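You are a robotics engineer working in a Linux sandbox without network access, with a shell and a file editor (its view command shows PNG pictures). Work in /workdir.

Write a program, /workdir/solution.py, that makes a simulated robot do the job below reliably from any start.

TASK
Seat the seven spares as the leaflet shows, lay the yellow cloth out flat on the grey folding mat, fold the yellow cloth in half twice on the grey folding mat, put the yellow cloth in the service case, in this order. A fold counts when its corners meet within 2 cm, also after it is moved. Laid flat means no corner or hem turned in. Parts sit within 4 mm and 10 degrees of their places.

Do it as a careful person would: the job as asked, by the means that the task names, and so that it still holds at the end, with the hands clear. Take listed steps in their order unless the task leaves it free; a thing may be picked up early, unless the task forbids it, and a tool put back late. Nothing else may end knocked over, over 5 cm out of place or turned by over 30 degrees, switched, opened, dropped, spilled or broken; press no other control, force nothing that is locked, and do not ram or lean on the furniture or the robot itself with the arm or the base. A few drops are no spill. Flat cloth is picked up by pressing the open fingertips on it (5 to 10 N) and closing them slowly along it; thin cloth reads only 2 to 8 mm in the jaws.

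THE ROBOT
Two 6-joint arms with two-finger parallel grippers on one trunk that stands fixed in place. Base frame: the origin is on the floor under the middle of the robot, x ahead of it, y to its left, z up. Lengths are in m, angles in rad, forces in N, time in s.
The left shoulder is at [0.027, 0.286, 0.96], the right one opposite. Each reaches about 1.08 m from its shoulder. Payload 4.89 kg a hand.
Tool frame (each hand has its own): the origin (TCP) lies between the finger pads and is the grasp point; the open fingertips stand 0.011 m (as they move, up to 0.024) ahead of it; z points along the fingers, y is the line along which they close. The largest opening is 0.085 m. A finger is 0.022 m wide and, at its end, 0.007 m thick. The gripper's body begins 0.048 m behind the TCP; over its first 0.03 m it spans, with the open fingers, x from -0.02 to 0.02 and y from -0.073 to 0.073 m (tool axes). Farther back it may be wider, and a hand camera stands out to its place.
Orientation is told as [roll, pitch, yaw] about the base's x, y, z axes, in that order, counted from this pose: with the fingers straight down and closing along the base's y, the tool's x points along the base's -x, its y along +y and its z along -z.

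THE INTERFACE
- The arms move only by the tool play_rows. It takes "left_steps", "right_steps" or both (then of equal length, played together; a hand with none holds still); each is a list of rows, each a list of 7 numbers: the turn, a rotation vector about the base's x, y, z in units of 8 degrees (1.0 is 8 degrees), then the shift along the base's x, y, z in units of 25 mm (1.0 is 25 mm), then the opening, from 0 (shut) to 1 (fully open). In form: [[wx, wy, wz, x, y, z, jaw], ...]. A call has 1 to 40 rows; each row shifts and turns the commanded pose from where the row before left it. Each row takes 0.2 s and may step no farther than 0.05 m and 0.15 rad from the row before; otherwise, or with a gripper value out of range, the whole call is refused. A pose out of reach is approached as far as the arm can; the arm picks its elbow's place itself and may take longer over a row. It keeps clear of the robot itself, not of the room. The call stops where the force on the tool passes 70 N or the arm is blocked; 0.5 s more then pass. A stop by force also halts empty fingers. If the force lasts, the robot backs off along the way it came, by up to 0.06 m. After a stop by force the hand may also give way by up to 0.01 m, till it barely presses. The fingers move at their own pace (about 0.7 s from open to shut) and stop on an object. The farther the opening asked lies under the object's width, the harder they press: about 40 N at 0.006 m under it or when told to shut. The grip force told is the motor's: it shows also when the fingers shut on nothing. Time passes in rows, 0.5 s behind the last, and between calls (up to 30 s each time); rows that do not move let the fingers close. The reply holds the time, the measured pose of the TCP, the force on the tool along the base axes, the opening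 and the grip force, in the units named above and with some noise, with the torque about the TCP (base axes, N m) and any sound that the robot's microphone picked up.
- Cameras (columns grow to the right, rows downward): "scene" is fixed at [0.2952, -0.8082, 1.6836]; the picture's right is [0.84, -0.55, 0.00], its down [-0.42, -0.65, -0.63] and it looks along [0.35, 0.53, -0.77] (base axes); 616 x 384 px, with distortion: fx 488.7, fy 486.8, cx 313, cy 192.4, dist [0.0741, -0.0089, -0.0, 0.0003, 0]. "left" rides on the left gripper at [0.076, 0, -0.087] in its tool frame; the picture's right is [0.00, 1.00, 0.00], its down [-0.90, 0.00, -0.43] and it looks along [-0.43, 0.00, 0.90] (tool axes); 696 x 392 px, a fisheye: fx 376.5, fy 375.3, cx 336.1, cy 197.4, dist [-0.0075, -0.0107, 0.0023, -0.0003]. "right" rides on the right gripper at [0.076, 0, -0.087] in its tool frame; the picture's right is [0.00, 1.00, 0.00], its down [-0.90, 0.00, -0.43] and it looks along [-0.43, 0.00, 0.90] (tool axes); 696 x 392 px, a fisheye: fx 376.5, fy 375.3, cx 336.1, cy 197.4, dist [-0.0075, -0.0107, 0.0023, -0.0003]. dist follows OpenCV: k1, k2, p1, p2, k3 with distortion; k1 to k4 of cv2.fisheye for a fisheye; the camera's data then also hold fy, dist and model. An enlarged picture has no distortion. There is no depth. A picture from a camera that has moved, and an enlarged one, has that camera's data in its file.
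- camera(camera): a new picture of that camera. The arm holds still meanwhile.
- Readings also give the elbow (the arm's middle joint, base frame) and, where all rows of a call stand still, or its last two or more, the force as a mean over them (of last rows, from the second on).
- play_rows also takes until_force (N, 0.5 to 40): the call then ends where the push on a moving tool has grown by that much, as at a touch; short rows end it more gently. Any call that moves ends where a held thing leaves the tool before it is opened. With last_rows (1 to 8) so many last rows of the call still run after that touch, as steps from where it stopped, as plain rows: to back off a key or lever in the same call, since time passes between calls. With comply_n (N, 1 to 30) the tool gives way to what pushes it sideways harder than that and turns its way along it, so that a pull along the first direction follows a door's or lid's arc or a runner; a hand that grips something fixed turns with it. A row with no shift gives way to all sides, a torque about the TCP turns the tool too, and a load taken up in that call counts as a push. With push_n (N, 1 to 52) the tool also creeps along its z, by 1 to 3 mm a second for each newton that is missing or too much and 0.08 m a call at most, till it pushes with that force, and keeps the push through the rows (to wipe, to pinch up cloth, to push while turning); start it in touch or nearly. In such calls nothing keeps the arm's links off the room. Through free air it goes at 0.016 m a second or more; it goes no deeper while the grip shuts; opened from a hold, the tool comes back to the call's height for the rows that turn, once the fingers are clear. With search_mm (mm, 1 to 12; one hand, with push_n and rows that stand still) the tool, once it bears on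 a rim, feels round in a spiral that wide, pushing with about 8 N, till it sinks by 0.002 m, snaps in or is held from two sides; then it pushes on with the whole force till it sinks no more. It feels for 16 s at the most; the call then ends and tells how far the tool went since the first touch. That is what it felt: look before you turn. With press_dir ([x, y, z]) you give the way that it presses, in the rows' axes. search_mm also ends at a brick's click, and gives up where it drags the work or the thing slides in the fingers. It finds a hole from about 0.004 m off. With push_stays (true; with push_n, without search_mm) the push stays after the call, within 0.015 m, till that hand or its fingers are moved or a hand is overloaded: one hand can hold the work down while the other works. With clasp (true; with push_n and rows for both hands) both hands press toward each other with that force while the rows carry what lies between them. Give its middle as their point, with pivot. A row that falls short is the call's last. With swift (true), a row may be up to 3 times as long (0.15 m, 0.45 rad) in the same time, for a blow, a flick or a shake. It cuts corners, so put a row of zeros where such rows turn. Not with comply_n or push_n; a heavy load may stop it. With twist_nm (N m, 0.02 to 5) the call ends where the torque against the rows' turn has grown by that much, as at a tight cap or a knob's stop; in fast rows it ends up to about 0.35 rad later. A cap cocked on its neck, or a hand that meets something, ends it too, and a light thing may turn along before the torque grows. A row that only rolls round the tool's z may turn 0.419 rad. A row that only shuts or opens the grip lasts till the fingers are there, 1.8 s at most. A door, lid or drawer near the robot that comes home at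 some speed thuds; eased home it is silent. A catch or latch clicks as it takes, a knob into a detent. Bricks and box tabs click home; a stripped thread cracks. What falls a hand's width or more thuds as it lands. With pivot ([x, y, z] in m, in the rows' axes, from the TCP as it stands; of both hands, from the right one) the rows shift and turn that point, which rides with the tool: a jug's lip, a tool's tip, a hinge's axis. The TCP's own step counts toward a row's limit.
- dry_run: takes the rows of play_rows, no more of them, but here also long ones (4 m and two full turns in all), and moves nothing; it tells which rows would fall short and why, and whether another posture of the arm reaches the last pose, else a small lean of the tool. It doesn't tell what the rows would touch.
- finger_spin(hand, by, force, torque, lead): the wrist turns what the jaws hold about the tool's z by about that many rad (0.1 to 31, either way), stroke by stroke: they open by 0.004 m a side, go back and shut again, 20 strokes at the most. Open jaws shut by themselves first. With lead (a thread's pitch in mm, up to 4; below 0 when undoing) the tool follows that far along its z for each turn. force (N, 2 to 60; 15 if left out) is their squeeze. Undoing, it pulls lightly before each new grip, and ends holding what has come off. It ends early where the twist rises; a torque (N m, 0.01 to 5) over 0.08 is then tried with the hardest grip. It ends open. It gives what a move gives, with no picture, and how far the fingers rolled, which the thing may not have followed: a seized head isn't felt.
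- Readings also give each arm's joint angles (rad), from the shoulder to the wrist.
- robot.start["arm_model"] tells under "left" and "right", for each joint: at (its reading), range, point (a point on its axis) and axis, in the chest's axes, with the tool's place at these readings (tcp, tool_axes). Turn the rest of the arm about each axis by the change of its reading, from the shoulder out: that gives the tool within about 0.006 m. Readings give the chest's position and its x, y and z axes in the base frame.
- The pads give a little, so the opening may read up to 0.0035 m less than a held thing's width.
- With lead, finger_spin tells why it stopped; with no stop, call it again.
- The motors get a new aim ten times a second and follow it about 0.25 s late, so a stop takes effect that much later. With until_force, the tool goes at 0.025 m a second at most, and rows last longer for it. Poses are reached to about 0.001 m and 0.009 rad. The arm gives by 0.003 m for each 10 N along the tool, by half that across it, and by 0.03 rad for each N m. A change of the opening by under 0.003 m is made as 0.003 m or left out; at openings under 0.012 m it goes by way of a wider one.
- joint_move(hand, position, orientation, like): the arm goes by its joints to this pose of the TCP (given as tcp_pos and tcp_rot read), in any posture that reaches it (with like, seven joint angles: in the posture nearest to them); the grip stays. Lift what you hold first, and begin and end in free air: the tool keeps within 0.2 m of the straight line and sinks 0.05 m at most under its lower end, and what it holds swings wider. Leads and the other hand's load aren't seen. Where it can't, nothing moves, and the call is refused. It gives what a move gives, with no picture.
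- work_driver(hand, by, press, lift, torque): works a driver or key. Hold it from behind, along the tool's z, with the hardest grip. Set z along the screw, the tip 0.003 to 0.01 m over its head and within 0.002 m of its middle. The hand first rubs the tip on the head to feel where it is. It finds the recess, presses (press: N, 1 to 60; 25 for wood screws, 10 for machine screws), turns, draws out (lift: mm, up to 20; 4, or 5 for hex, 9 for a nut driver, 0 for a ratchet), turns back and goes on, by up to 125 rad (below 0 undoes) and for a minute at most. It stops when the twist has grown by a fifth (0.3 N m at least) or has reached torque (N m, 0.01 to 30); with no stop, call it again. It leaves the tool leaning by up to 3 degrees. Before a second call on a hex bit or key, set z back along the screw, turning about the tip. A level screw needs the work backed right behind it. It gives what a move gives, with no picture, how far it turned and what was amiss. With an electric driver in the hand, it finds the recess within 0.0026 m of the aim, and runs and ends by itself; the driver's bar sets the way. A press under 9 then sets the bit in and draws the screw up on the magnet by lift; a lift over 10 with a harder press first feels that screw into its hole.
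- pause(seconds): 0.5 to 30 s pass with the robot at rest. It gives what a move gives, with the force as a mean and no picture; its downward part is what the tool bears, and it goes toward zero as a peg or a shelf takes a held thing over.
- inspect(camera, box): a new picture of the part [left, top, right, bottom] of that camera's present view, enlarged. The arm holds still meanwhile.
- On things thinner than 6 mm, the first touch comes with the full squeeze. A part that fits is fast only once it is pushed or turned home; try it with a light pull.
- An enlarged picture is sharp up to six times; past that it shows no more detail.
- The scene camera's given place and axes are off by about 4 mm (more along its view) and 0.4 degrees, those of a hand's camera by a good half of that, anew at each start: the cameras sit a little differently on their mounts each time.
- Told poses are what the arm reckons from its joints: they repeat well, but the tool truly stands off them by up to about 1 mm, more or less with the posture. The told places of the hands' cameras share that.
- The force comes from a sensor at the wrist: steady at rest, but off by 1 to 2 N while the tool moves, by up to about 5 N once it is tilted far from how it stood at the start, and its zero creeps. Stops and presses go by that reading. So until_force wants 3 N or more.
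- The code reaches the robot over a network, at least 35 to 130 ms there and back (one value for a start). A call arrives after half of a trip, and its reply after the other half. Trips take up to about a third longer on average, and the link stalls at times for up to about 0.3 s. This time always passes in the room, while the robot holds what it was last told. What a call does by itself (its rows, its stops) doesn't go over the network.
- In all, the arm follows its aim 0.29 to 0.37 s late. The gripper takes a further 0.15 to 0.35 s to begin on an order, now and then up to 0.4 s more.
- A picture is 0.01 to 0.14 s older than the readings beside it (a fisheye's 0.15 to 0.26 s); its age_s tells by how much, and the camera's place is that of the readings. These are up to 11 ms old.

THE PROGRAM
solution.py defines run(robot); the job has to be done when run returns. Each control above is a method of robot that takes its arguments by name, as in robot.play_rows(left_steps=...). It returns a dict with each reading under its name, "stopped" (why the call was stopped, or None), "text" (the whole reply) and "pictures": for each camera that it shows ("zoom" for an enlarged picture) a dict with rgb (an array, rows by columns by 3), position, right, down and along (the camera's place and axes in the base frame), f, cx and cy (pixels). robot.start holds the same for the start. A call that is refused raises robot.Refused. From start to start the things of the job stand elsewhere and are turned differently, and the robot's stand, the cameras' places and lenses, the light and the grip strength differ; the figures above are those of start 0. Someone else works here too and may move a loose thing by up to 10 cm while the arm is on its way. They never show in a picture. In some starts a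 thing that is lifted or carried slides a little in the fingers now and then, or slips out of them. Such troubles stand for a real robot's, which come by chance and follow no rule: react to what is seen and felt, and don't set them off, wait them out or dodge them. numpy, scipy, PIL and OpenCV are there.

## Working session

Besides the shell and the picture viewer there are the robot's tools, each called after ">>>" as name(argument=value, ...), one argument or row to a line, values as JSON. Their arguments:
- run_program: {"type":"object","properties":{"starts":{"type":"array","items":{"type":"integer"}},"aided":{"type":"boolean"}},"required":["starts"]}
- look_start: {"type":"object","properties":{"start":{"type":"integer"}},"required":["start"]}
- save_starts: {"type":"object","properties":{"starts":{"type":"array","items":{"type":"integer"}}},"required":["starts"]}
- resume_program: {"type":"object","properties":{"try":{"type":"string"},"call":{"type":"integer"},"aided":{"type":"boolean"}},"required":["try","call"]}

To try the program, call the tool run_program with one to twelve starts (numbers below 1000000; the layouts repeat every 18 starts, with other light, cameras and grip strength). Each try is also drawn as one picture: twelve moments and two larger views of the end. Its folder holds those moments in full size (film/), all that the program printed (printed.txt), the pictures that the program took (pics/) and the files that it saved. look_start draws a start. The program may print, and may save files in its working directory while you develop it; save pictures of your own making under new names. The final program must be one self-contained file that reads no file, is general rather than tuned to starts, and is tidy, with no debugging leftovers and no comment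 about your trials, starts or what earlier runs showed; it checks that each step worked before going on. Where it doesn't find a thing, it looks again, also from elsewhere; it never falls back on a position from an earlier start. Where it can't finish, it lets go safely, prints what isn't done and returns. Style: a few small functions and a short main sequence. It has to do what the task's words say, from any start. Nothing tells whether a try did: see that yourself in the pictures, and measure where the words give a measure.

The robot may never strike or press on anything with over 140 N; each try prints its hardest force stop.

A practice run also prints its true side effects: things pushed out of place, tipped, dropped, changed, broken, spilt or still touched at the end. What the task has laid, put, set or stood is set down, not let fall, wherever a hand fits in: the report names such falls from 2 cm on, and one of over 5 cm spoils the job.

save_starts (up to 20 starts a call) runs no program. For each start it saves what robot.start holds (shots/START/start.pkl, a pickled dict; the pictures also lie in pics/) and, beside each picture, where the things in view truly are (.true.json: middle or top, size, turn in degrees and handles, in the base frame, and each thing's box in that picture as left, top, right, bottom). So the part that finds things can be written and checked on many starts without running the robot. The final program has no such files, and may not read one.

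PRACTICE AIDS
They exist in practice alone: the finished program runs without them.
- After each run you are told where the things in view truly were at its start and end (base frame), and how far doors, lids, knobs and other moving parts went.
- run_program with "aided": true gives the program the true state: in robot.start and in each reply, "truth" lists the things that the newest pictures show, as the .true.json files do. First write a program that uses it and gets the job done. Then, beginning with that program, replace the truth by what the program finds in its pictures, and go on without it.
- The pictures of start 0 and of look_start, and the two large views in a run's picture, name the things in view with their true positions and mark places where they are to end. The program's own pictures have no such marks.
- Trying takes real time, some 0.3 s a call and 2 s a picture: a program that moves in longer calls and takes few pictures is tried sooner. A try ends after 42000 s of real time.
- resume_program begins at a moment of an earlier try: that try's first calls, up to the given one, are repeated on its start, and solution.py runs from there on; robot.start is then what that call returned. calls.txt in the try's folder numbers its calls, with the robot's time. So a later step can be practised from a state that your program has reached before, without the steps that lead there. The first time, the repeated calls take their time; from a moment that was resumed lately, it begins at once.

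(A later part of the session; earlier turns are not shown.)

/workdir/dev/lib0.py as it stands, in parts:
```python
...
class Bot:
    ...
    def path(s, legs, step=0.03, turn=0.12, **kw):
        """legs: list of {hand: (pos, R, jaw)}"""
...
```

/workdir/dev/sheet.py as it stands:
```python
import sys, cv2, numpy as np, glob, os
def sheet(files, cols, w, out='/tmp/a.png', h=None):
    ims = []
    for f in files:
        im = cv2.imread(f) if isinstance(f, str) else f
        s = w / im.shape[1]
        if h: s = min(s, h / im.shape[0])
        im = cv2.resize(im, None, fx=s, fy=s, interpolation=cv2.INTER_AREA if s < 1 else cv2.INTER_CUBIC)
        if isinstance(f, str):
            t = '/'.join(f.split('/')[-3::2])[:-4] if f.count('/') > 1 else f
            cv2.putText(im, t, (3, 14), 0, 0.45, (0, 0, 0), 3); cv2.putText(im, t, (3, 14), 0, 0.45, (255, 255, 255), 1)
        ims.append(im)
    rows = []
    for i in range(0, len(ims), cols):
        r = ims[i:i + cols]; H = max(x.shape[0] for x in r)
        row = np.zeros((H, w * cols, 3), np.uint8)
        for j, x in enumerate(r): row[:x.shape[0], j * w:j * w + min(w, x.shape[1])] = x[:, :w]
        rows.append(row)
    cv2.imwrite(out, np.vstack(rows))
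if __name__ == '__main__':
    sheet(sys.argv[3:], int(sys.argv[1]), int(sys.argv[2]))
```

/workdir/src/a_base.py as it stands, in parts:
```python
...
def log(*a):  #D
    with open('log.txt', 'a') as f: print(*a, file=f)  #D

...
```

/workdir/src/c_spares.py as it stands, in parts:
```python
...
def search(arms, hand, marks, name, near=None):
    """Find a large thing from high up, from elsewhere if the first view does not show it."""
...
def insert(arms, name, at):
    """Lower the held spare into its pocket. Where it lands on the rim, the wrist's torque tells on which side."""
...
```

```bash
cd /workdir && cat src/a_base.py src/d_see.py
```

```text
"""Pack the service case: seat the seven spares, then flatten the cloth, fold it twice and stow it."""
from collections import namedtuple
from itertools import chain, permutations
from types import SimpleNamespace

import cv2
import numpy as np
from scipy.ndimage import gaussian_filter1d, maximum_filter1d
from scipy.optimize import least_squares
from scipy.spatial.transform import Rotation
import pickle, time  #D
T0 = time.time()  #D
np.set_printoptions(precision=4, suppress=True, linewidth=200)  #D
def log(*a):  #D
    with open('log.txt', 'a') as f: print(*a, file=f)  #D

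HANDS = ('left', 'right')
ARM_ROOT = {'left': np.array([0.06, 0.42, 0.96]), 'right': np.array([0.06, -0.42, 0.96])}
OPEN = 0.085
TABLE = 0.74


class Unfinished(Exception):
    """A step of the job could not be done."""


# ---------------------------------------------------------------- geometry

def wrap(angle, period=360):
    return (angle + period / 2) % period - period / 2


def heading(v):
    return np.degrees(np.arctan2(v[1], v[0]))


def along(degrees):
    return np.array([np.cos(np.radians(degrees)), np.sin(np.radians(degrees))])


def norm(v):
    return np.linalg.norm(v, axis=-1)


def unit(v):
    return np.asarray(v, float) / (norm(v)[..., None] + 1e-12)


def turned(points, degrees):
    c, s = along(degrees)
    return np.asarray(points, float) @ np.array([[c, s], [-s, c]])


def placed(points, pose):
    """Points given in the frame of a thing at pose (x, y, turn), in the base frame."""
    return pose[:2] + turned(points, pose[2])


def local(points, pose):
    """The reverse of placed."""
    return turned(np.asarray(points)[..., :2] - pose[:2], -pose[2])


def axes(yaw, pitch=0, roll=0):
    """Tool axes; pitch swings the fingers forward and roll to the left, as seen at that yaw."""
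    return Rotation.from_euler('yxz', [-pitch, roll, yaw], degrees=True).as_matrix() @ np.diag([-1, 1, -1])


def tip_ahead(opening):
    return np.interp(opening, [0, 0.02, 0.04, 0.06, OPEN], [0.0245, 0.024, 0.022, 0.0185, 0.011])


def reaches(hand, point, yaw, pitch=0, roll=0):
    """Whether the upper arm and forearm can span the way to the wrist in this pose."""
    fingers = axes(yaw, pitch, roll)[:, 2]
    wrist = point - 0.2421 * fingers - ARM_ROOT[hand]
    offset = np.degrees(np.arcsin(min(1, 0.134 / norm(wrist[:2]))))
    ahead = np.r_[along(heading(wrist) + (offset if hand == 'left' else -offset)), 0]
    link = unit(np.cross(fingers, [-ahead[1], ahead[0], 0]))
    span = wrist - 0.1 * link * np.sign(link @ ahead)
    return np.hypot(span @ ahead, span[2]) < 0.797


def lean(hand, point, yaw, level=False):
    """The least (pitch, roll) that brings a point within reach; level keeps both fingertips equally high."""
    way = along(heading(point - ARM_ROOT[hand]) - yaw)
    if level:
        way = np.array([np.sign(way[0]), 0])
    return way * next((tilt for tilt in range(50) if reaches(hand, point, yaw, *way * tilt)), 50)


# ---------------------------------------------------------------- the robot

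class Arms:
    """Moves and looks. A goal holds any of: p (place), by (shift), yaw, tilt (pitch, roll), w (opening)."""

    def __init__(self, robot):
        self.robot, self.reading = robot, robot.start
        if 'left_tcp_pos' not in self.reading: self.reading = robot.pause(seconds=0.5)  #D
        self.jaw = {hand: OPEN for hand in HANDS}
        self.jaw = {h: min(OPEN, self.width(h)) if self.width(h) > 0.012 else 0. for h in HANDS}  #D
        self.lens = {hand: robot.camera(camera=hand)['pictures'][hand] for hand in HANDS}
        self.mount = {hand: np.zeros(6) for hand in HANDS}
        self.n = 2; self.truth = None  #D

    def pos(self, hand):
        return np.array(self.reading[hand + '_tcp_pos'])

    def angles(self, hand):
        pitch, roll, yaw = Rotation.from_euler('xyz', self.reading[hand + '_tcp_rot']).as_euler('yxz', degrees=True)
        middle = -35 if hand == 'left' else 35
        return np.array([middle + wrap(yaw - middle), -pitch, roll])

    def width(self, hand):
        return self.reading[hand + '_width']

    def say(s, tag, *hs):  #D
        for h in hs: log('%3d %4.0fs(%4.0f) %-8s %-5s p=%s a=%s w=%.4f F=%s g=%.0f' % (s.n, s.reading['clock'], time.time() - T0, tag, h, s.pos(h), s.angles(h).round(), s.width(h), np.array(s.reading[h + '_ft_force']), s.reading[h + '_finger_force']))  #D
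    def thing(s, name):  #D
        return [t for t in s.truth or [] if name in t['name']]  #D
    def rows(self, legs, step):
        """Rows for the legs, each a dict of goals by hand, and where they end."""
        now = {hand: np.r_[self.pos(hand), self.angles(hand), self.jaw[hand]]
               for hand in HANDS if any(hand in leg for leg in legs)}
        rows = {hand: [] for hand in now}
        for leg in legs:
            then = {}
            for hand, old in now.items():
                goal = leg.get(hand, {})
                point = goal.get('p', old[:3]) + np.array(goal.get('by', (0, 0, 0)))
                yaw = goal.get('yaw', old[3])
                tilt = goal.get('tilt', lean(hand, point, yaw) if 'p' in goal else old[4:6])
                then[hand] = np.r_[point, yaw, tilt, goal.get('w', old[6])]
            count = leg.get('n') or int(max(max(norm((then[h] - now[h])[:3]) / leg.get('step', step),
                                                norm((then[h] - now[h])[3:6]) / 7.5) for h in now)) + 1
            for hand in now:
                path = np.linspace(now[hand], then[hand], count + 1)
                for a, b in zip(path, path[1:]):
                    turn = Rotation.from_matrix(axes(*b[3:6]) @ axes(*a[3:6]).T).as_rotvec(degrees=True)
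                    opening = b[6] if 'n' in leg else then[hand][6]
                    rows[hand].append(np.r_[turn / 8, (b - a)[:3] / 0.025, np.clip(opening / OPEN, 0, 1)].tolist())
            now = then
        return rows, now

    def move(self, *legs, step=0.045, **options):
        """Play the legs; tells whether every hand got to its goal."""
        rows, end = self.rows(legs, step)
        for first in range(0, len(next(iter(rows.values()))), 40):
            steps = {hand + '_steps': rows[hand][first:first + 40] for hand in rows}
            self.reading = self.robot.play_rows(**steps, **options)
            self.n += 1  #D
            if self.reading['stopped']:
                if 'as much as was asked' not in self.reading['stopped']: log('  STOPPED', self.n, self.reading['stopped'])  #D
                break
        self.jaw.update({hand: end[hand][6] for hand in end})
        for h in end:  #D
            if norm(end[h][:3] - self.pos(h)) > 0.008 and not options: log('  SHORT', self.n, h, end[h], self.pos(h), self.angles(h), [l for l in self.reading['text'].split('\n') if not l.startswith(('left_', 'right_', 'chest', 'clock'))])  #D
        if 'sound' in self.reading['text'] or 'hear' in self.reading['text']: log('  SOUND', self.n, [l for l in self.reading['text'].split('\n') if 'sound' in l or 'hear' in l])  #D
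        return not self.reading['stopped'] and all(norm(end[hand][:3] - self.pos(hand)) < 0.006 for hand in end)

    def can(self, *legs):
        """Whether the arms could play the legs."""
        rows, _ = self.rows(legs, 0.2)
        self.n += 1  #D
        return 'fall short' not in self.robot.dry_run(**{hand + '_steps': rows[hand] for hand in rows})['text']

    def go(self, hand, *goals, **options):
        return self.move(*[{hand: goal} for goal in goals], **options)

    def park(self, hand):
        """Lift a hand and draw it back to its own side."""
        here = self.pos(hand)
        self.go(hand, dict(p=[*here[:2], max(here[2], TABLE + 0.2)]),
                dict(p=[0.38, 0.58 if hand == 'left' else -0.58, TABLE + 0.42], yaw=0))

    def look(self, hand, at=None, radius=None):
        """A still picture from a hand: its whole view, or enlarged round a point."""
        self.reading = self.robot.pause(seconds=0.5)
        if at is None:
            reply = self.robot.camera(camera=hand)
            self.n += 2; self.truth = reply.get('truth')  #D
            return trued(reply['pictures'][hand], self.mount[hand])
        frame = axes(*self.angles(hand))
        right, down, ahead = np.array([[0, 1, 0], [-0.9, 0, -0.43], [-0.43, 0, 0.9]]) @ frame.T
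        view = dict(self.lens[hand], position=self.pos(hand) + frame @ [0.076, 0, -0.087],
                    right=right, down=down, along=ahead)
        rim = project(view, [np.add(at, [*radius * along(a), 0]) for a in range(0, 360, 30)])
        low = np.clip(rim.min(0), 0, [636, 332])
        high = np.clip(rim.max(0), low + 60, [696, 392])
        reply = self.robot.inspect(camera=hand, box=[int(v) for v in (*low, *high)])
        self.n += 2; self.truth = reply.get('truth')  #D
        return trued(reply['pictures']['zoom'], self.mount[hand])

    def view(self, hand, at, radius, height, yaw=0, pitch=0, back=0.03):
        """Bring a hand as nearly over a point as it reaches, height above the table, and look at the point."""
        point = np.r_[at[:2] - along(yaw) * (back + height * np.tan(np.radians(pitch))), TABLE + height]
        while not reaches(hand, point, yaw, *lean(hand, point, yaw).clip(-10, 10) + [pitch, 0]):
            point[:2] -= 0.005 * unit(point[:2] - ARM_ROOT[hand][:2])
        tilt = (pitch, 0) if reaches(hand, point, yaw, pitch) else lean(hand, point, yaw).clip(-10, 10) + [pitch, 0]
        here = self.pos(hand)
        rise = [dict(p=[*here[:2], min(point[2], TABLE + 0.16)])] if here[2] < min(point[2], TABLE + 0.14) - 0.005 else []
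        self.go(hand, *rise, dict(p=point, yaw=yaw, tilt=tilt))
        return self.look(hand, at, radius)


# ---------------------------------------------------------------- seeing the cloth

CLOTH, CLOTH_TOP = 0.273, MAT_TOP + 0.002
SIDE = {'left': 1, 'right': -1}
Tip = namedtuple('Tip', 'at out flaw index', defaults=(0, 0))
Cloth = namedtuple('Cloth', 'outline area tips pic')


def cross(a, b):
    return a[..., 0] * b[..., 1] - a[..., 1] * b[..., 0]


def fit_line(points):
    """A point on the best line, its direction from the first point to the last, and the largest miss."""
    middle = points.mean(0)
    way = np.linalg.svd(points - middle, full_matrices=False)[2][0]
    return middle, way * np.sign(way @ (points[-1] - points[0])), abs(cross(points - middle, way)).max()


def meet(a, b):
    return a[0] + a[1] * cross(b[0] - a[0], b[1]) / (cross(a[1], b[1]) + 1e-9)


def tips_of(outline):
    """The outline's sharp turns; the flaw tells how unlike a true corner each one looks."""
    before, after = outline - np.roll(outline, 12, 0), np.roll(outline, -12, 0) - outline
    turn = np.arctan2(cross(before, after), (before * after).sum(1))
    tips = []
    for i in np.flatnonzero((turn > 0.6) & (turn == maximum_filter1d(turn, 25, mode='wrap'))):
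        a, b = (fit_line(outline.take(i + way * np.arange(4, 24), 0, mode='wrap')) for way in (-1, 1))
        angle = np.degrees(np.arccos(np.clip(a[1] @ b[1], -1, 1)))
        flaw = max(0, (angle - 98) / 10, (75 - angle) / 40) + norm(meet(a, b) - outline[i]) / 0.004 + max(a[2], b[2]) / 0.003
        tips.append(Tip(outline[i], -unit(a[1] + b[1]), min(flaw, 9), i))
    return tips


def trace(pic, mid, half, scene, px=0.0006):
    """The largest yellow patch near mid, with its outline anticlockwise in 1 mm steps; None if there is none."""
    places = grid(mid, half, px)
    mask = (paint(blur(sample(pic, places, CLOTH_TOP), 1), 'yellow') > 0.5) & ~off_limits(places, scene)
    _, patches = cv2.connectedComponents(cv2.morphologyEx(np.uint8(mask), cv2.MORPH_CLOSE, np.ones((5, 5))))
    sizes = np.bincount(patches[mask], minlength=1)
    if sizes.max() * px ** 2 < 0.005:
        return None
    border = cv2.findContours(np.uint8(patches == sizes.argmax()), cv2.RETR_EXTERNAL, cv2.CHAIN_APPROX_NONE)[0][0][:, 0]
    points = gaussian_filter1d(places[border[:, 1], border[:, 0]], 1, axis=0, mode='wrap')
    area = cross(points, np.roll(points, -1, 0)).sum() / 2
    points = points[::int(np.sign(area))]
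    way = np.r_[0, norm(np.diff(points, axis=0)).cumsum()]
    outline = np.c_[tuple(np.interp(np.arange(0, way[-1], 0.001), way, part) for part in points.T)]
    return Cloth(outline, abs(area) / CLOTH ** 2, tips_of(outline), pic)


def stand_by(arms, hand, scene):
    """Take an empty hand out of the other's way."""
    here, spot = arms.pos(hand), np.r_[np.maximum(scene.mat[:2] + [-0.15, SIDE[hand] * 0.38], [0.42, -1]), TABLE + 0.26]
    if norm(here - spot) > 0.02:
        arms.go(hand, dict(p=[*here[:2], max(here[2], TABLE + 0.2)]), dict(p=spot, yaw=0))


def see_cloth(arms, scene, at, hand='left', radius=0.24):
    """The cloth from above, the view centred on it; None if it is not near at."""
    for _ in range(3):
        arms.jaw[hand] = OPEN
        cloth = trace(arms.view(hand, np.r_[at[:2], CLOTH_TOP], radius, 0.16 + radius, back=0.33 * radius), at, radius + 0.04, scene)
        if cloth is None:
            return None
        middle = (cloth.outline.min(0) + cloth.outline.max(0)) / 2
        pixels = project(cloth.pic, np.c_[cloth.outline, np.full(len(cloth.outline), CLOTH_TOP)])
        if pixels.min() > 8 and (pixels < np.subtract(cloth.pic['rgb'].shape[1::-1], 8)).all() and norm(middle - at[:2]) < 0.09:
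            break
        at = middle
    draw(arms, cloth, middle, hand)  #D
    return cloth


def find_cloth(arms, scene, at):
    """The cloth near at or anywhere else on the table."""
    places = [at, *placed([[0, 0.28], [0, 0], [0.15, 0.3], [0, -0.3], [0, -0.6], [0, 0.55]], scene.mat)]
    for place in places:
        hand = 'left' if place[1] > scene.mat[1] - 0.2 else 'right'
        stand_by(arms, HANDS[hand == 'left'], scene)
        cloth = see_cloth(arms, scene, place, hand)
        if cloth:
            return cloth
    raise Unfinished('the cloth was not found')


def corners_of(cloth):
    """Where the cloth's four sides would meet: near right, far right, far left, near left."""
    centre, _, turn = cv2.minAreaRect(np.float32(cloth.outline))
    sides = []
    for way in wrap(turn, 90) + np.array([180, -90, 0, 90]):
        out, across = local(cloth.outline, np.r_[centre, way]).T
        on_side = np.flatnonzero((out > 0) & (abs(across) < 0.7 * abs(across).max()))
        sides.append(fit_line(cloth.outline[on_side]))
    return np.array([meet(a, b) for a, b in zip(sides, sides[1:] + sides[:1])])


def hem_at(a, b, part):
    """A place on the side from corner a to the next corner b."""
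    return Tip(a + part * (b - a), turned(unit(b - a), -90))


def seams(cloth, px=0.0006):
    """Places inside the outline where an edge that lies on top shows as a line."""
    places = grid(cloth.outline.mean(0), 0.18, px)
    inside = cv2.fillPoly(np.zeros(places.shape[:2], np.uint8), [np.int32((cloth.outline - places[0, 0])[:, ::-1] / px)], 1)
    depth = cv2.distanceTransform(inside, cv2.DIST_L2, 3) * px
    shade, core = np.log(np.nan_to_num(sample(cloth.pic, places, CLOTH_TOP)[..., :2].mean(-1)) + 10), np.float32(depth > 0.003)
    shade, lines = core * (shade - blur(core * shade, 8) / (blur(core, 8) + 1e-6)), 0
    for turn in range(0, 180, 15):
        u, v = np.moveaxis(turned(np.dstack(np.mgrid[-20:21, -20:21]), turn), -1, 0)
        bell = np.exp(-(u / 10) ** 2 - (v / 1.7) ** 2)
        step, ridge = v * bell, (v ** 2 - np.average(v ** 2, weights=bell)) * bell
        lines = np.maximum(lines, np.hypot(*[cv2.filter2D(shade, -1, kernel / abs(kernel).sum()) for kernel in (step, ridge)]))
    return places[(depth > 0.006) & (lines > 3.5 * np.median(lines[depth > 0.006]))]


def flaws(cloth, limit, marks=()):
    """The corners and hems that are turned in, by the outline and marks inside it; each flaw tells how far in it reaches."""
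    corners, points = corners_of(cloth), np.vstack([cloth.outline, *marks])
    outs = turned(unit(np.roll(corners, -1, 0) - corners), -90)
    depths = ((corners - points[:, None]) * outs).sum(-1)
    size = depths.min(1) * (1 + (np.arange(len(points)) < len(cloth.outline))) * (depths.min(1) < 0.06)
    found = []
    while size.max() > limit:
        k = size.argmax()
        sides = depths[k] < depths[k].min() + 0.025
        found.append(Tip(points[k] + depths[k, sides] @ outs[sides], unit(outs[sides].sum(0)), size[k] * np.sqrt(sides.sum())))
        size[norm(points - points[k]) < 0.05] = 0
    log('   flaws', [(t.at.round(3).tolist(), round(heading(t.out)), round(t.flaw * 1000)) for t in found], 'sides', sides_of(corners).round(4), 'diag', norm(corners[:2] - corners[2:]).round(3))  #D
    return found


def sides_of(corners):
    return norm(corners - np.roll(corners, -1, 0))


def corner_tips(arms, scene, cloth):
    """The tips of the cloth's corners; each one's flaw is its height, from the parallax to a second view."""
    middle = cloth.outline.mean(0)
    other = trace(arms.view('left', np.r_[middle, CLOTH_TOP], 0.24, 0.36, -90, back=0.1), middle, 0.28, scene)
    tips = []
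    if other: pickle.dump((cloth.pic, other.pic, arms.thing('yellow cloth')), open('st_%03d.pkl' % arms.n, 'wb'))  #D
    for out in unit(corners_of(cloth) - middle) if other else []:
        seen = np.array([view.outline[view.outline @ out > (view.outline @ out).max() - 0.0012].mean(0) for view in (cloth, other)])
        eyes = np.array([view.pic['position'] for view in (cloth, other)])
        slopes = (seen - eyes[:, :2]) / (eyes[:, 2:] - CLOTH_TOP)
        height = (seen[0] - seen[1]) @ unit(slopes[0] - slopes[1]) / norm(slopes[0] - slopes[1])
        tips.append(Tip(seen[0] - height * slopes[0], out, height))
    for C in [np.array(t['own_corners']) for t in arms.thing('yellow cloth')]: log('   heights', [(round(t.flaw * 1000), round((C[norm(C[:, :2] - t.at).argmin(), 2] - 0.743) * 1000), round(norm(C[:, :2] - t.at).min() * 1000)) for t in tips])  #D
    return tips


def edge_near(arms, hand, tip, lowest=False):
    """The edge of the cloth's top layer at a tip, or of whichever stands out farthest, from close by; None if there is none."""
    pic, pose = arms.look(hand, np.r_[tip.at, CLOTH_TOP], 0.04), np.r_[tip.at, heading(tip.out)]
    steps = np.dstack(np.mgrid[-0.03:0.02:0.0004, -0.013:0.013:0.0004])
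    image = np.nan_to_num(blur(sample(pic, placed(steps, pose), CLOTH_TOP), 1))
    yellow = paint(image, 'yellow') > 0.5
    yellow &= lowest | (image[..., 0] > 0.45 * np.percentile(yellow * image[..., 0], 97))
    covered = yellow.sum(1) > 3
    ends = [end for end in np.flatnonzero(covered[:-1] & ~covered[1:]) if covered[max(0, end - 9):end].sum() == 9]
    log('   edge', hand, (steps[ends, 0, 0] * 1000).round(1))  #D
    if not ends:
        return None
    last = slice(ends[0] - 9, ends[0])
    edge = (steps[ends[-1], 0, 0], 0) if lowest else (steps[ends[0], 0, 0], steps[last][yellow[last]][:, 1].mean())
    return tip._replace(at=placed(edge, pose))


def draw(arms, cloth, mid, tag):  #D
    im = np.nan_to_num(sample(cloth.pic, grid(mid, 0.21, 0.0006), CLOTH_TOP)).astype(np.uint8)[..., ::-1].copy()  #D
    cr = lambda p: tuple(int(v) for v in ((np.asarray(p)[:2] - mid[:2]) / 0.0006 + 350)[::-1])  #D
    for t in cloth.tips: cv2.circle(im, cr(t.at), 9, (255, 0, 0), 2); cv2.putText(im, '%.1f' % t.flaw, cr(t.at + 0.02 * t.out - [-0.005, 0.015]), 0, 1, (255, 255, 255), 3)  #D
    tr = (arms.thing('yellow cloth') or [None])[0]  #D
    for c in tr['own_corners'] if tr else []: cv2.circle(im, cr(c), 7, (0, 0, 255), -1); cv2.putText(im, '%d' % round((c[2] - 0.743) * 1000), cr(np.add(c, [0.008, 0.005, 0])), 0, 0.9, (0, 0, 255), 2)  #D
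    cv2.imwrite('sv_%03d_%s.jpg' % (arms.n, tag), im); pickle.dump((cloth.pic, tr, mid), open('sv_%03d_%s.pkl' % (arms.n, tag), 'wb'))  #D
    log('   cloth', arms.n, tag, 'area %.2f' % cloth.area, tr and tr['lies_open'], tr and tr['own_corners'])  #D
```

```bash
cd /workdir && python3 dev/sheet.py 5 380 $(ls runs/107_start93/sv_2{01_left,03_f0_s,82_faces,84_faces,87_over,92_left,93_f1_s}.jpg runs/107_start93/sv_31{5_right,6_f2_s}.jpg) $(ls runs/107_start103/sv_*.jpg | awk -F'sv_' '{split($2,a,"_"); if (a[1]+0>=193) print}') && grep -v "snap\|side \|cloth " runs/107_start93/log.txt | tail -32 | cut -c1-220
```

```text
FOLD2 1 221 422
   GAPS [275, 272, 3, 6, 278, 269] 2d [275, 272, 3, 6, 278, 269] z [  0. -10. -10.   2.] 0.49
229  437s( 667) faces45  left  p=[0.5501 0.0723 0.7668] a=[-91.  19.  45.] w=0.0023 F=[-0.2 -1.1  2.7] g=28
229  437s( 667) faces45  right p=[ 0.5511 -0.0444  0.7675] a=[ 90.  20. -45.] w=0.0023 F=[ 1.2 -0.8  0.3] g=27
   SHAPE [-0.1 -0.9 -1.1  0.1] fill 0.996
FOLD2 1 238 453
   GAPS [275, 273, 4, 6, 279, 269] 2d [275, 273, 4, 6, 279, 269] z [  0. -11. -11.   2.] 0.49
246  467s( 709) faces45  left  p=[0.551  0.0723 0.7666] a=[-90.  20.  45.] w=0.0113 F=[-0.6 -1.1  3.1] g=28
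246  467s( 709) faces45  right p=[ 0.5501 -0.0448  0.7663] a=[ 90.  20. -45.] w=0.0023 F=[ 0.8 -1.6  0. ] g=28
   SHAPE [ 1.  -0.9 -7.7  0.2] fill 0.984
FOLD2 1 255 483
   GAPS [275, 271, 3, 6, 277, 269] 2d [275, 271, 3, 6, 277, 269] z [  0. -13. -13.   2.] 0.49
263  502s( 768) faces45  left  p=[0.5507 0.072  0.7665] a=[-90.  19.  45.] w=0.0109 F=[-0.6 -1.2  2.5] g=26
263  502s( 768) faces45  right p=[ 0.5513 -0.0453  0.7671] a=[ 90.  20. -45.] w=0.0023 F=[ 0.8 -1.6  0.1] g=28
   SHAPE [ 0.5 -0.6 -9.8 -0.1] fill 0.979
FOLD2 1 272 518
   GAPS [273, 271, 4, 6, 277, 268] 2d [273, 271, 4, 6, 277, 267] z [  0. -15. -14.   2.] 0.49
280  552s( 865) faces45  left  p=[0.5506 0.0719 0.7663] a=[-90.  20.  45.] w=0.0101 F=[-0.2 -1.   2.3] g=25
280  552s( 865) faces45  right p=[ 0.551  -0.0444  0.7664] a=[ 90.  20. -45.] w=0.0101 F=[ 0.7 -1.1  0.9] g=26
285  561s( 897) over     left  p=[0.8082 0.0682 0.7788] a=[-90.  20. -20.] w=0.0070 F=[-1.7 -4.   0.6] g=17
285  561s( 897) over     right p=[ 0.8081 -0.0475  0.7788] a=[90. 20. 20.] w=0.0097 F=[1.3 3.  1.1] g=26
   SHAPE [ 6.8 -1.3 -5.2 -1.1] fill 0.994
FOLD2 2 292 574
   GAPS [18, 19, 18, 8, 15, 17] 2d [13, 17, 17, 7, 9, 14] z [ 0. 12. 11.  3.] 0.25
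   case 0.63 [ 0.7698 -0.1996 -0.1003]
   edge right [1.2]
305  594s( 940) shut     right p=[0.7344 0.0155 0.7683] a=[-90.  -0.  17.] w=0.0097 F=[-1.6 -2.7  2.9] g=28
306  595s( 944) pinch    right p=[0.7349 0.0151 0.7772] a=[-90.  -0.  17.] w=0.0094 F=[ 0.  -0.8 -0.3] g=27
308  601s( 962) hung     right p=[0.7106 0.0339 0.8968] a=[-0.  0. -0.] w=0.0023 F=[ 0.9 -0.8 -0.1] g=9
310  608s( 991) stowed   right p=[ 0.7116 -0.227   0.7792] a=[0. 0. 0.] w=0.0023 F=[1.2 0.5 1.8] g=9
STOW None 315 617
   GAPS [46, 18, 116, 105, 123, 100] 2d [43, 18, 114, 105, 123, 99] z [ 2. 16.  0.  0.] 0.32
```

View /tmp/a.png

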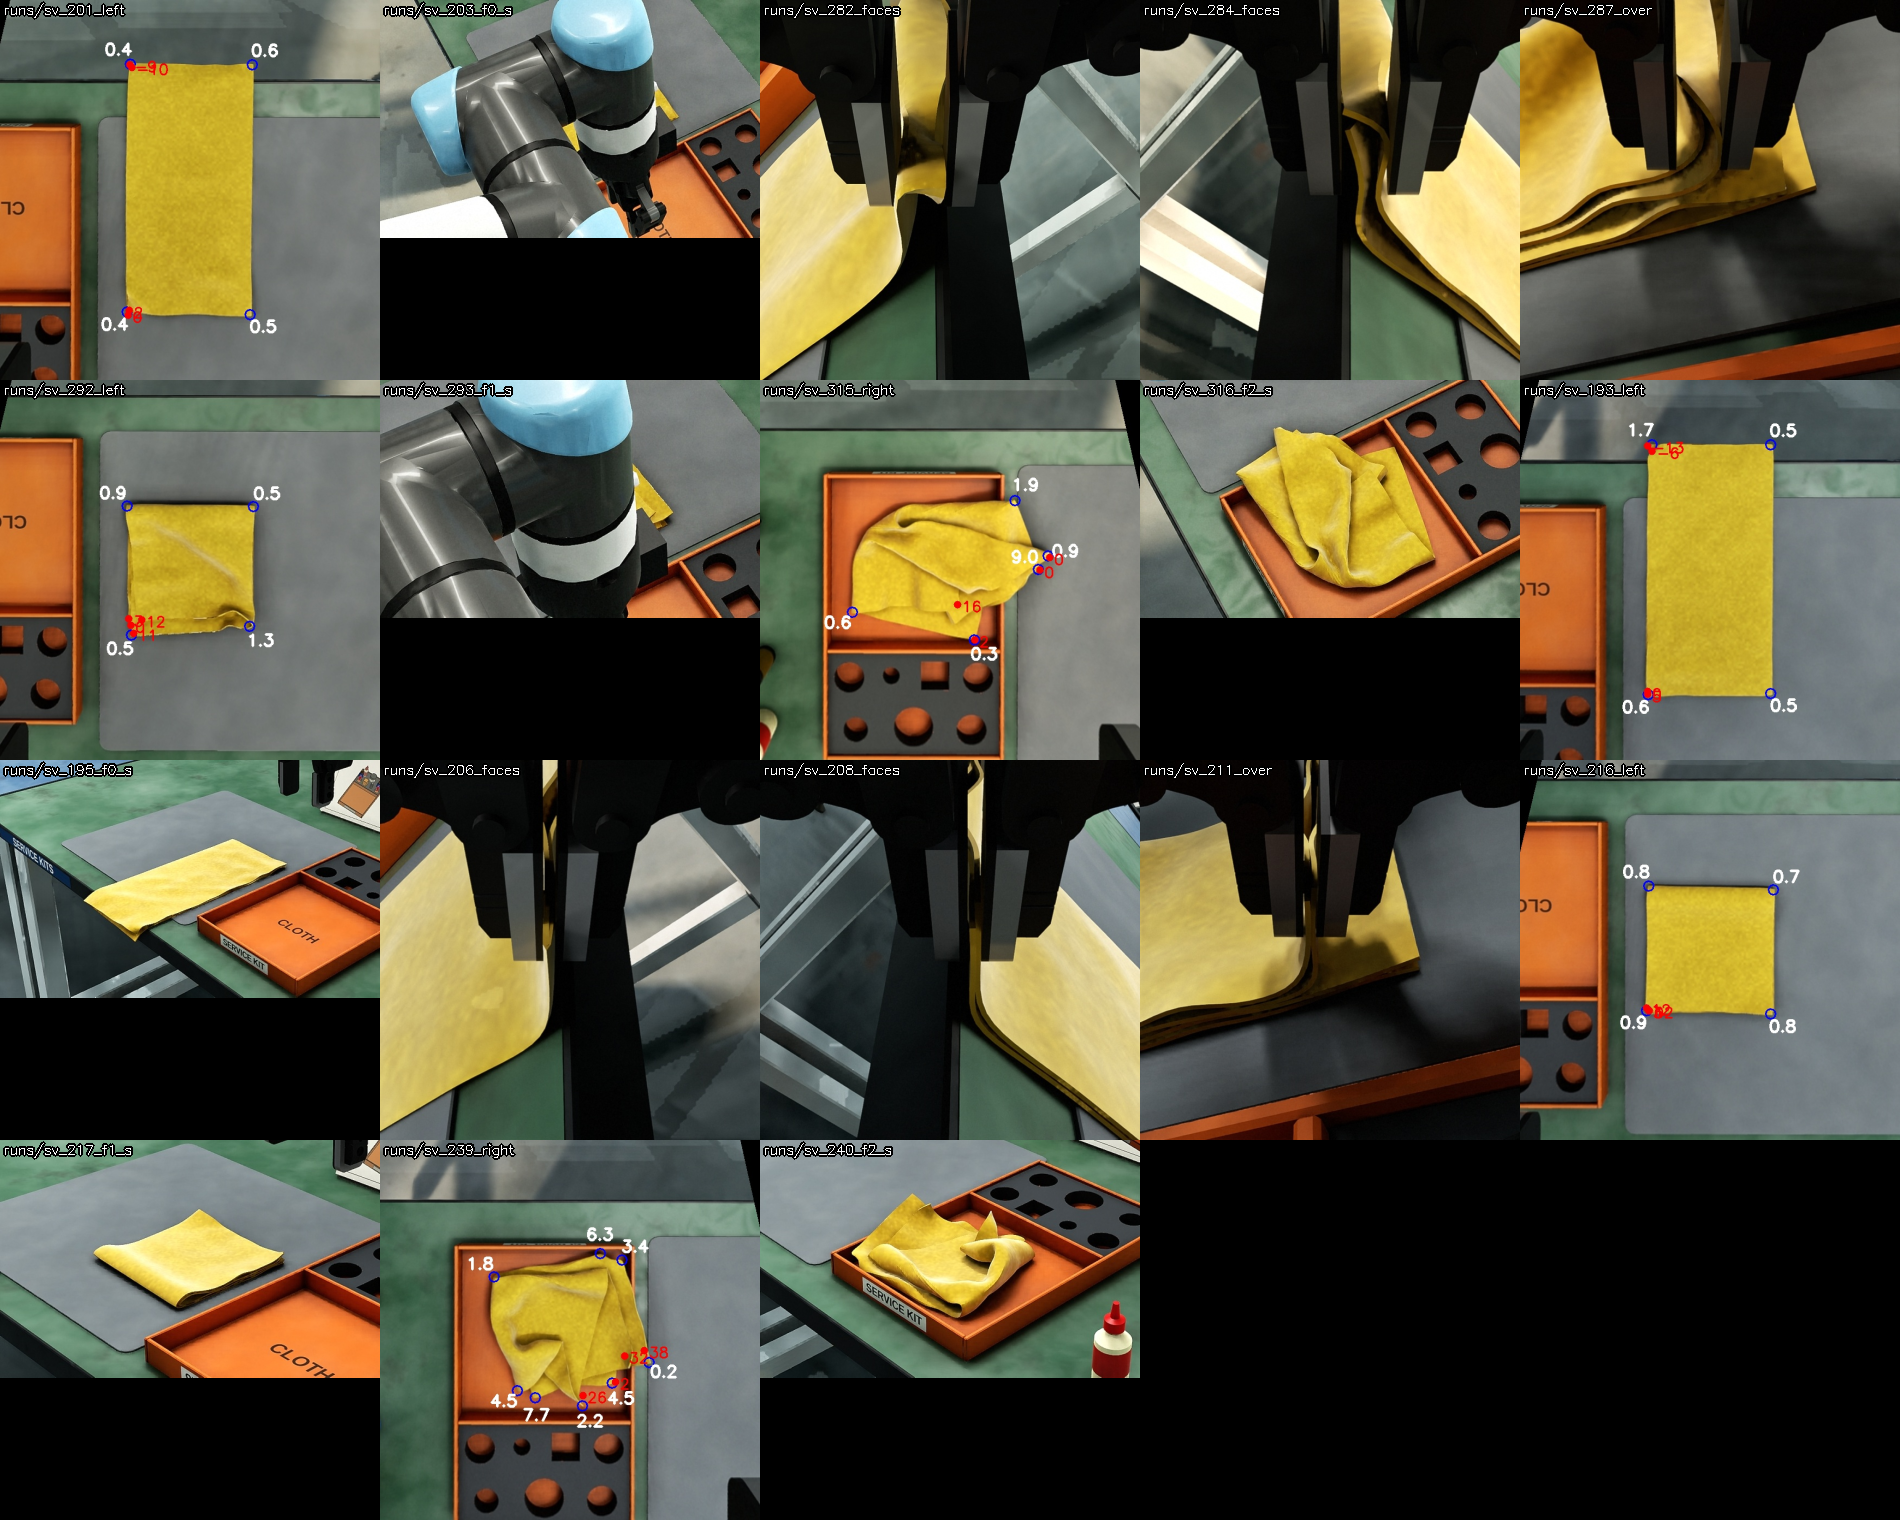

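```bash
cd /workdir && python3 - <<'E'
import glob,re,sys
sys.path.insert(0,'dev')
from sheet import sheet
fs=[]
for s in (91,92,95,97,98,104):
    d='runs/107_start%d'%s; L=open(d+'/log.txt').read()
    a=int(re.search(r'FLAT (\d+)',L).group(1)); b=int(re.search(r'FOLD1 \S+ (\d+)',L).group(1))
    fs+= [glob.glob(d+'/sv_%03d_*.jpg'%a)[0], glob.glob(d+'/sv_%03d_*.jpg'%b)[0], glob.glob(d+'/sv_*f0_s.jpg')[0]]
    i=L.index('FLAT '); j=L.index('FOLD1 ')
    print(s); print('\n'.join(l[:200] for l in L[i:j+200].split('\n') if 'cloth' in l or 'gather' in l or 'draped' in l or 'GAPS' in l))
sheet(fs,6,330)
E
```

```text
91
   GAPS [269, 273, 275, 264, 380, 385] 2d [269, 273, 275, 264, 380, 385] z [11.  0.  0.  0.] 1.0
258  522s( 869) gathered left  p=[0.9133 0.1461 0.7827] a=[ 2.  0. -0.] w=0.0024 F=[ 0.2  0.8 -0.3] g=21
258  522s( 869) gathered right p=[0.6601 0.1375 0.7843] a=[ 2. -0. -0.] w=0.0024 F=[-0.1  0.1 -0.7] g=21
260  532s( 902) draped   left  p=[0.8151 0.1328 0.7788] a=[ -0.  -0. -45.] w=0.0024 F=[ 0.7 -2.9  0. ] g=20
260  532s( 902) draped   right p=[0.5614 0.1329 0.779 ] a=[ -0.   0. -45.] w=0.0024 F=[ 1.  -1.6 -0.9] g=21
   cloth 265 left area 0.51 0.49 [[0.824, -0.005, 0.743], [0.592, 0.034, 0.742], [0.564, -0.002, 0.725], [0.822, -0.005, 0.748]]
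   GAPS [235, 259, 49, 5, 261, 233] 2d [235, 258, 46, 2, 260, 233] z [  0.  -1. -18.   5.] 0.49Traceback (most recent call last):
  File "<stdin>", line 8, in <module>
IndexError: list index out of range
```

View /tmp/a.png

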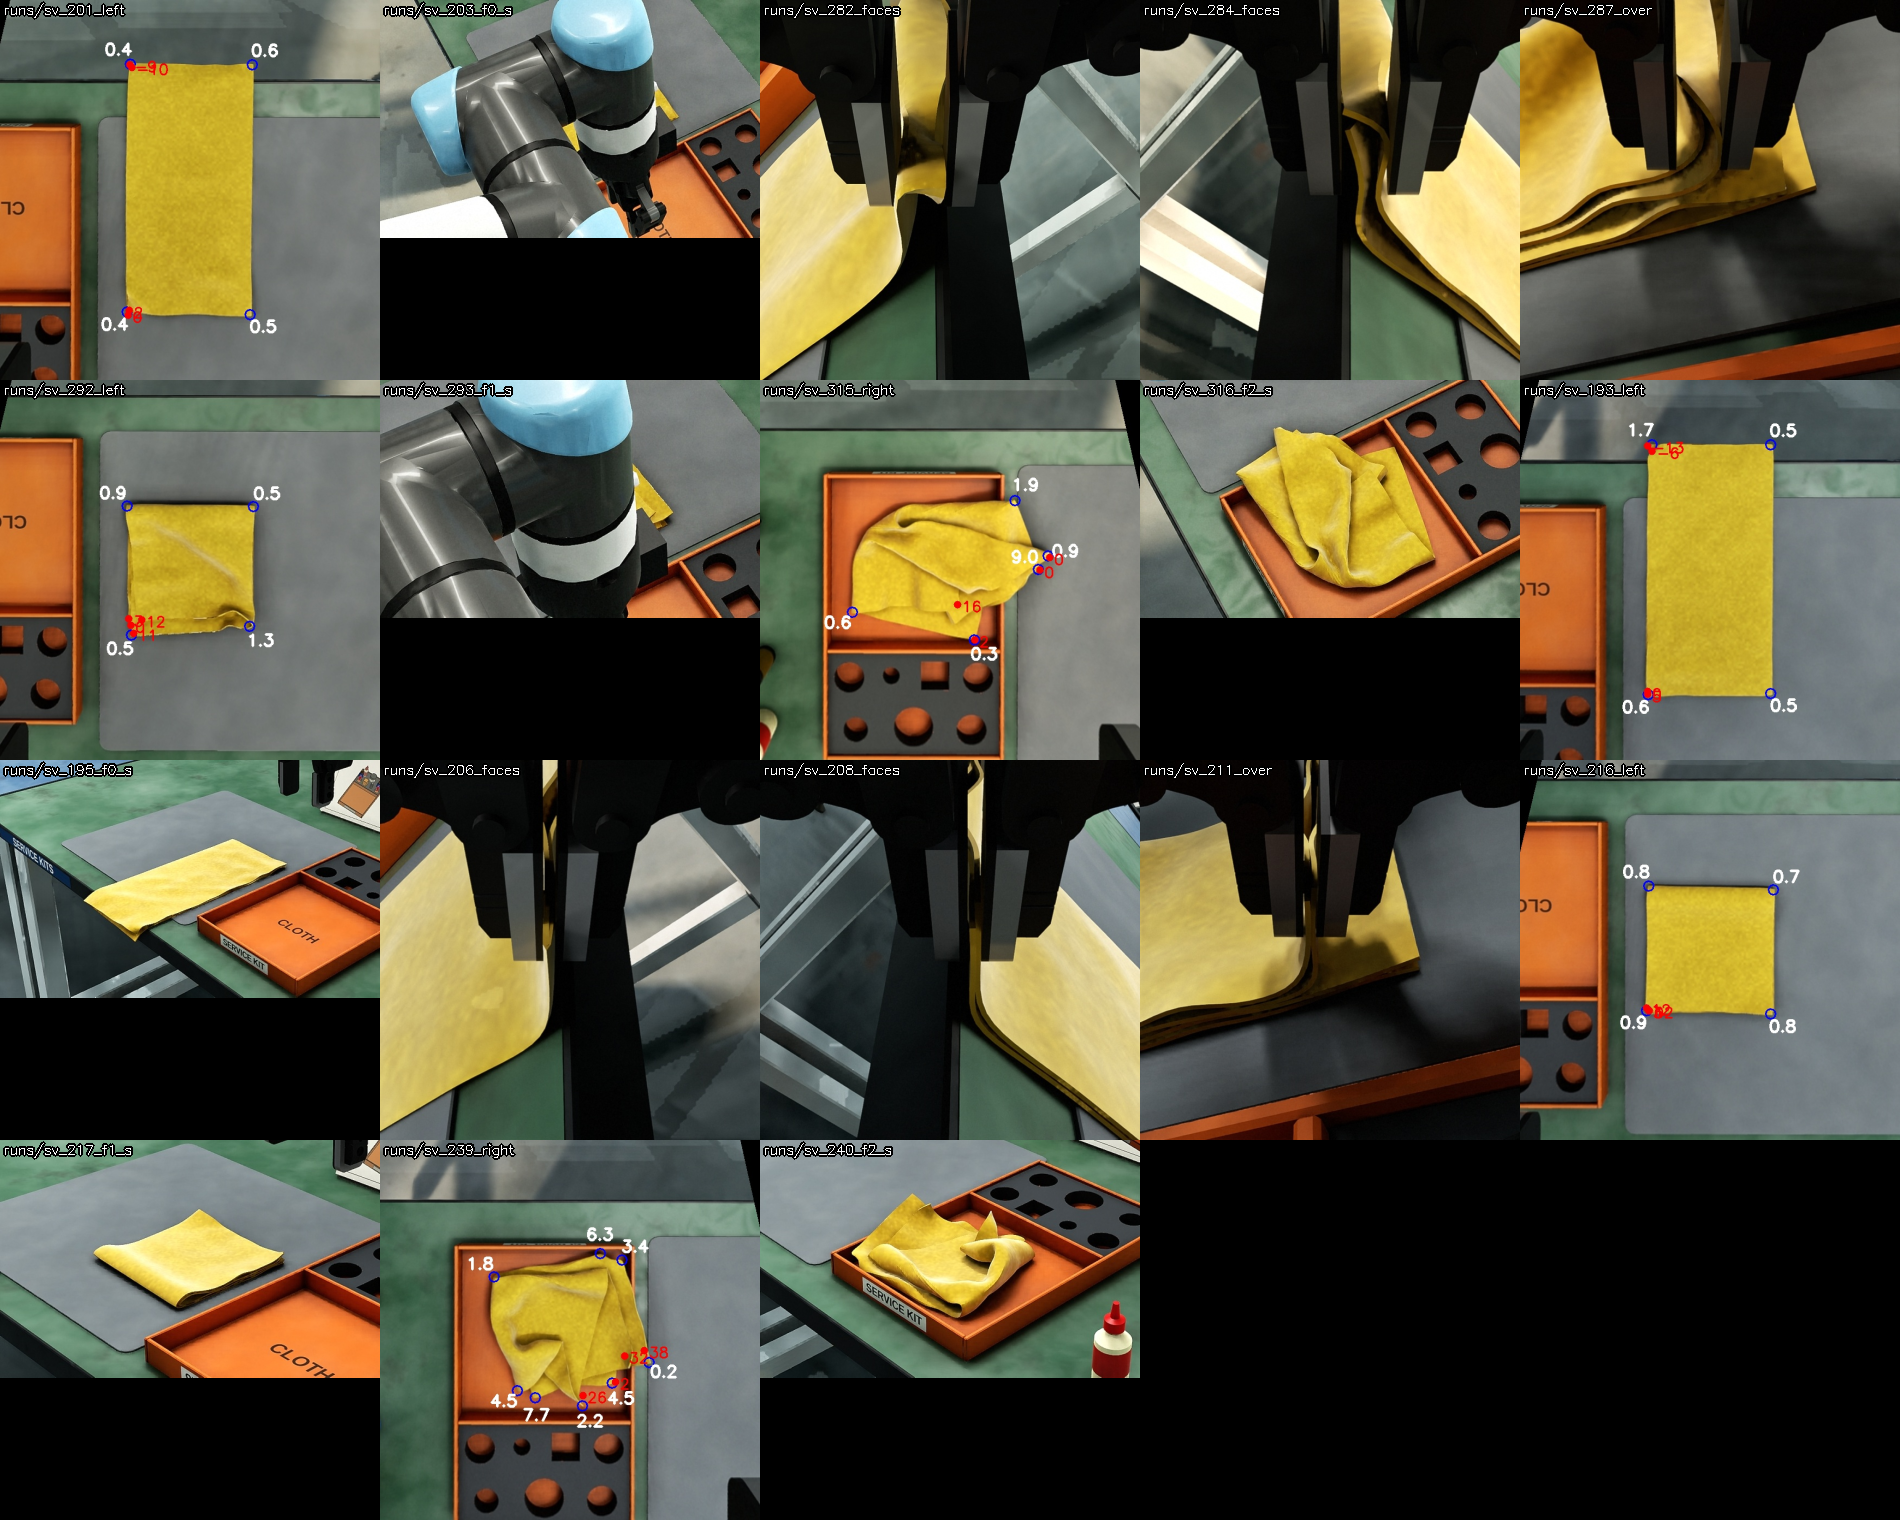

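```bash
cd /workdir && python3 - <<'E'
import glob,re,sys
sys.path.insert(0,'dev')
from sheet import sheet
fs=[]
for s in (91,92,95,97,98,104):
    d='runs/107_start%d'%s; L=open(d+'/log.txt').read()
    a=int(re.search(r'FLAT (\d+)',L).group(1)); b=int(re.search(r'FOLD1 \S+ (\d+)',L).group(1))
    tops=sorted(glob.glob(d+'/sv_*_left.jpg'))
    num=lambda f:int(f.split('sv_')[1][:3])
    fs+= [[f for f in tops if num(f)<=a][-1], [f for f in tops if num(f)<=b][-1], glob.glob(d+'/sv_*f0_s.jpg')[0]]
    i=L.index('FLAT '); j=L.index('FOLD1 ')
    print(s); print('\n'.join(l[:200] for l in L[i:j+200].split('\n') if 'cloth' in l or 'gather' in l or 'GAPS' in l))
sheet(fs,6,330)
E
```

```text
91
   GAPS [269, 273, 275, 264, 380, 385] 2d [269, 273, 275, 264, 380, 385] z [11.  0.  0.  0.] 1.0
258  522s( 869) gathered left  p=[0.9133 0.1461 0.7827] a=[ 2.  0. -0.] w=0.0024 F=[ 0.2  0.8 -0.3] g=21
258  522s( 869) gathered right p=[0.6601 0.1375 0.7843] a=[ 2. -0. -0.] w=0.0024 F=[-0.1  0.1 -0.7] g=21
   cloth 265 left area 0.51 0.49 [[0.824, -0.005, 0.743], [0.592, 0.034, 0.742], [0.564, -0.002, 0.725], [0.822, -0.005, 0.748]]
   GAPS [235, 259, 49, 5, 261, 233] 2d [235, 258, 46, 2, 260, 233] z [  0.  -1. -18.   5.] 0.49
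92
   GAPS [277, 272, 278, 269, 392, 383] 2d [277, 272, 278, 269, 392, 383] z [0. 0. 0. 7.] 1.0
197  368s( 536) gathered left  p=[0.754  0.1533 0.7841] a=[1. 0. 0.] w=0.0025 F=[-0.9  1.   0.5] g=37
197  368s( 536) gathered right p=[0.4986 0.1524 0.7844] a=[ 1.  0. -0.] w=0.0025 F=[-1.1 -0.2 -0.8] g=38
   cloth 204 left area 0.51 0.52 [[0.678, -0.006, 0.744], [0.408, -0.003, 0.732], [0.406, 0.023, 0.73], [0.675, -0.006, 0.743]]
   GAPS [270, 271, 26, 3, 274, 267] 2d [270, 271, 26, 3, 274, 267] z [  1. -11. -13.   0.] 0.52
95
   GAPS [274, 273, 272, 273, 392, 380] 2d [274, 273, 272, 273, 392, 380] z [0. 6. 0. 8.] 1.0
255  497s( 883) gathered left  p=[0.8139 0.0925 0.7841] a=[-0.  0.  0.] w=0.0023 F=[ 0.3 -0.4  0.4] g=41
255  497s( 883) gathered right p=[0.5594 0.0927 0.7835] a=[-1. -0.  0.] w=0.0023 F=[0.5 0.1 0. ] g=40
   cloth 262 left area 0.52 0.53 [[0.453, -0.049, 0.737], [0.725, -0.047, 0.752], [0.728, -0.049, 0.747], [0.461, -0.042, 0.728]]
   GAPS [272, 268, 6, 14, 275, 265] 2d [272, 267, 4, 11, 275, 264] z [ -6.   9.   4. -15.] 0.53
97
   GAPS [273, 266, 275, 265, 385, 378] 2d [273, 266, 275, 265, 385, 378] z [6. 0. 4. 8.] 1.0
222  414s( 639) gathered left  p=[0.8569 0.0366 0.7832] a=[ 3. -0.  0.] w=0.0024 F=[-0.3  1.3  0.2] g=35
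222  414s( 639) gathered right p=[0.6019 0.0214 0.7845] a=[4. 0. 0.] w=0.0024 F=[0.  0.4 0. ] g=34
   cloth 229 left area 0.51 0.49 [[0.5, -0.082, 0.741], [0.5, -0.084, 0.736], [0.774, -0.085, 0.743], [0.766, -0.076, 0.754]]
   GAPS [5, 16, 274, 266, 274, 267] 2d [2, 12, 274, 266, 274, 266] z [-2. -7.  0. 11.] 0.49
98
   GAPS [275, 273, 270, 275, 389, 384] 2d [275, 273, 270, 275, 389, 384] z [3. 2. 5. 3.] 1.0
315  624s(1086) gathered left  p=[ 0.9017 -0.0077  0.7848] a=[-2. 12. -0.] w=0.0015 F=[0.  0.1 0.3] g=44
315  624s(1086) gathered right p=[ 0.6464 -0.0008  0.7837] a=[-2. 12. -0.] w=0.0019 F=[ 1.3 -0.2 -0.2] g=44
   cloth 322 left area 0.52 0.53 [[0.555, -0.121, 0.729], [0.547, -0.116, 0.728], [0.812, -0.141, 0.749], [0.827, -0.114, 0.744]]
   GAPS [9, 31, 267, 273, 259, 280] 2d [9, 31, 266, 272, 258, 280] z [-14. -15.   6.   1.] 0.53
104
   GAPS [269, 271, 277, 264, 379, 385] 2d [268, 271, 277, 264, 379, 385] z [14.  1.  0.  6.] 0.98
318  623s(1071) gathered left  p=[0.7993 0.1924 0.7838] a=[0. 0. 0.] w=0.0024 F=[ 0.  -0.6 -1.3] g=22
318  623s(1071) gathered right p=[0.5471 0.1928 0.782 ] a=[-0. -0.  0.] w=0.0024 F=[-0.6 -1.1 -1.3] g=20
   cloth 325 left area 0.51 0.49 [[0.463, 0.049, 0.727], [0.453, 0.044, 0.741], [0.728, 0.044, 0.749], [0.722, 0.042, 0.743]]
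   GAPS [18, 9, 275, 260, 266, 269] 2d [11, 6, 275, 259, 265, 269] z [-16.  -2.   6.   0.] 0.49
```

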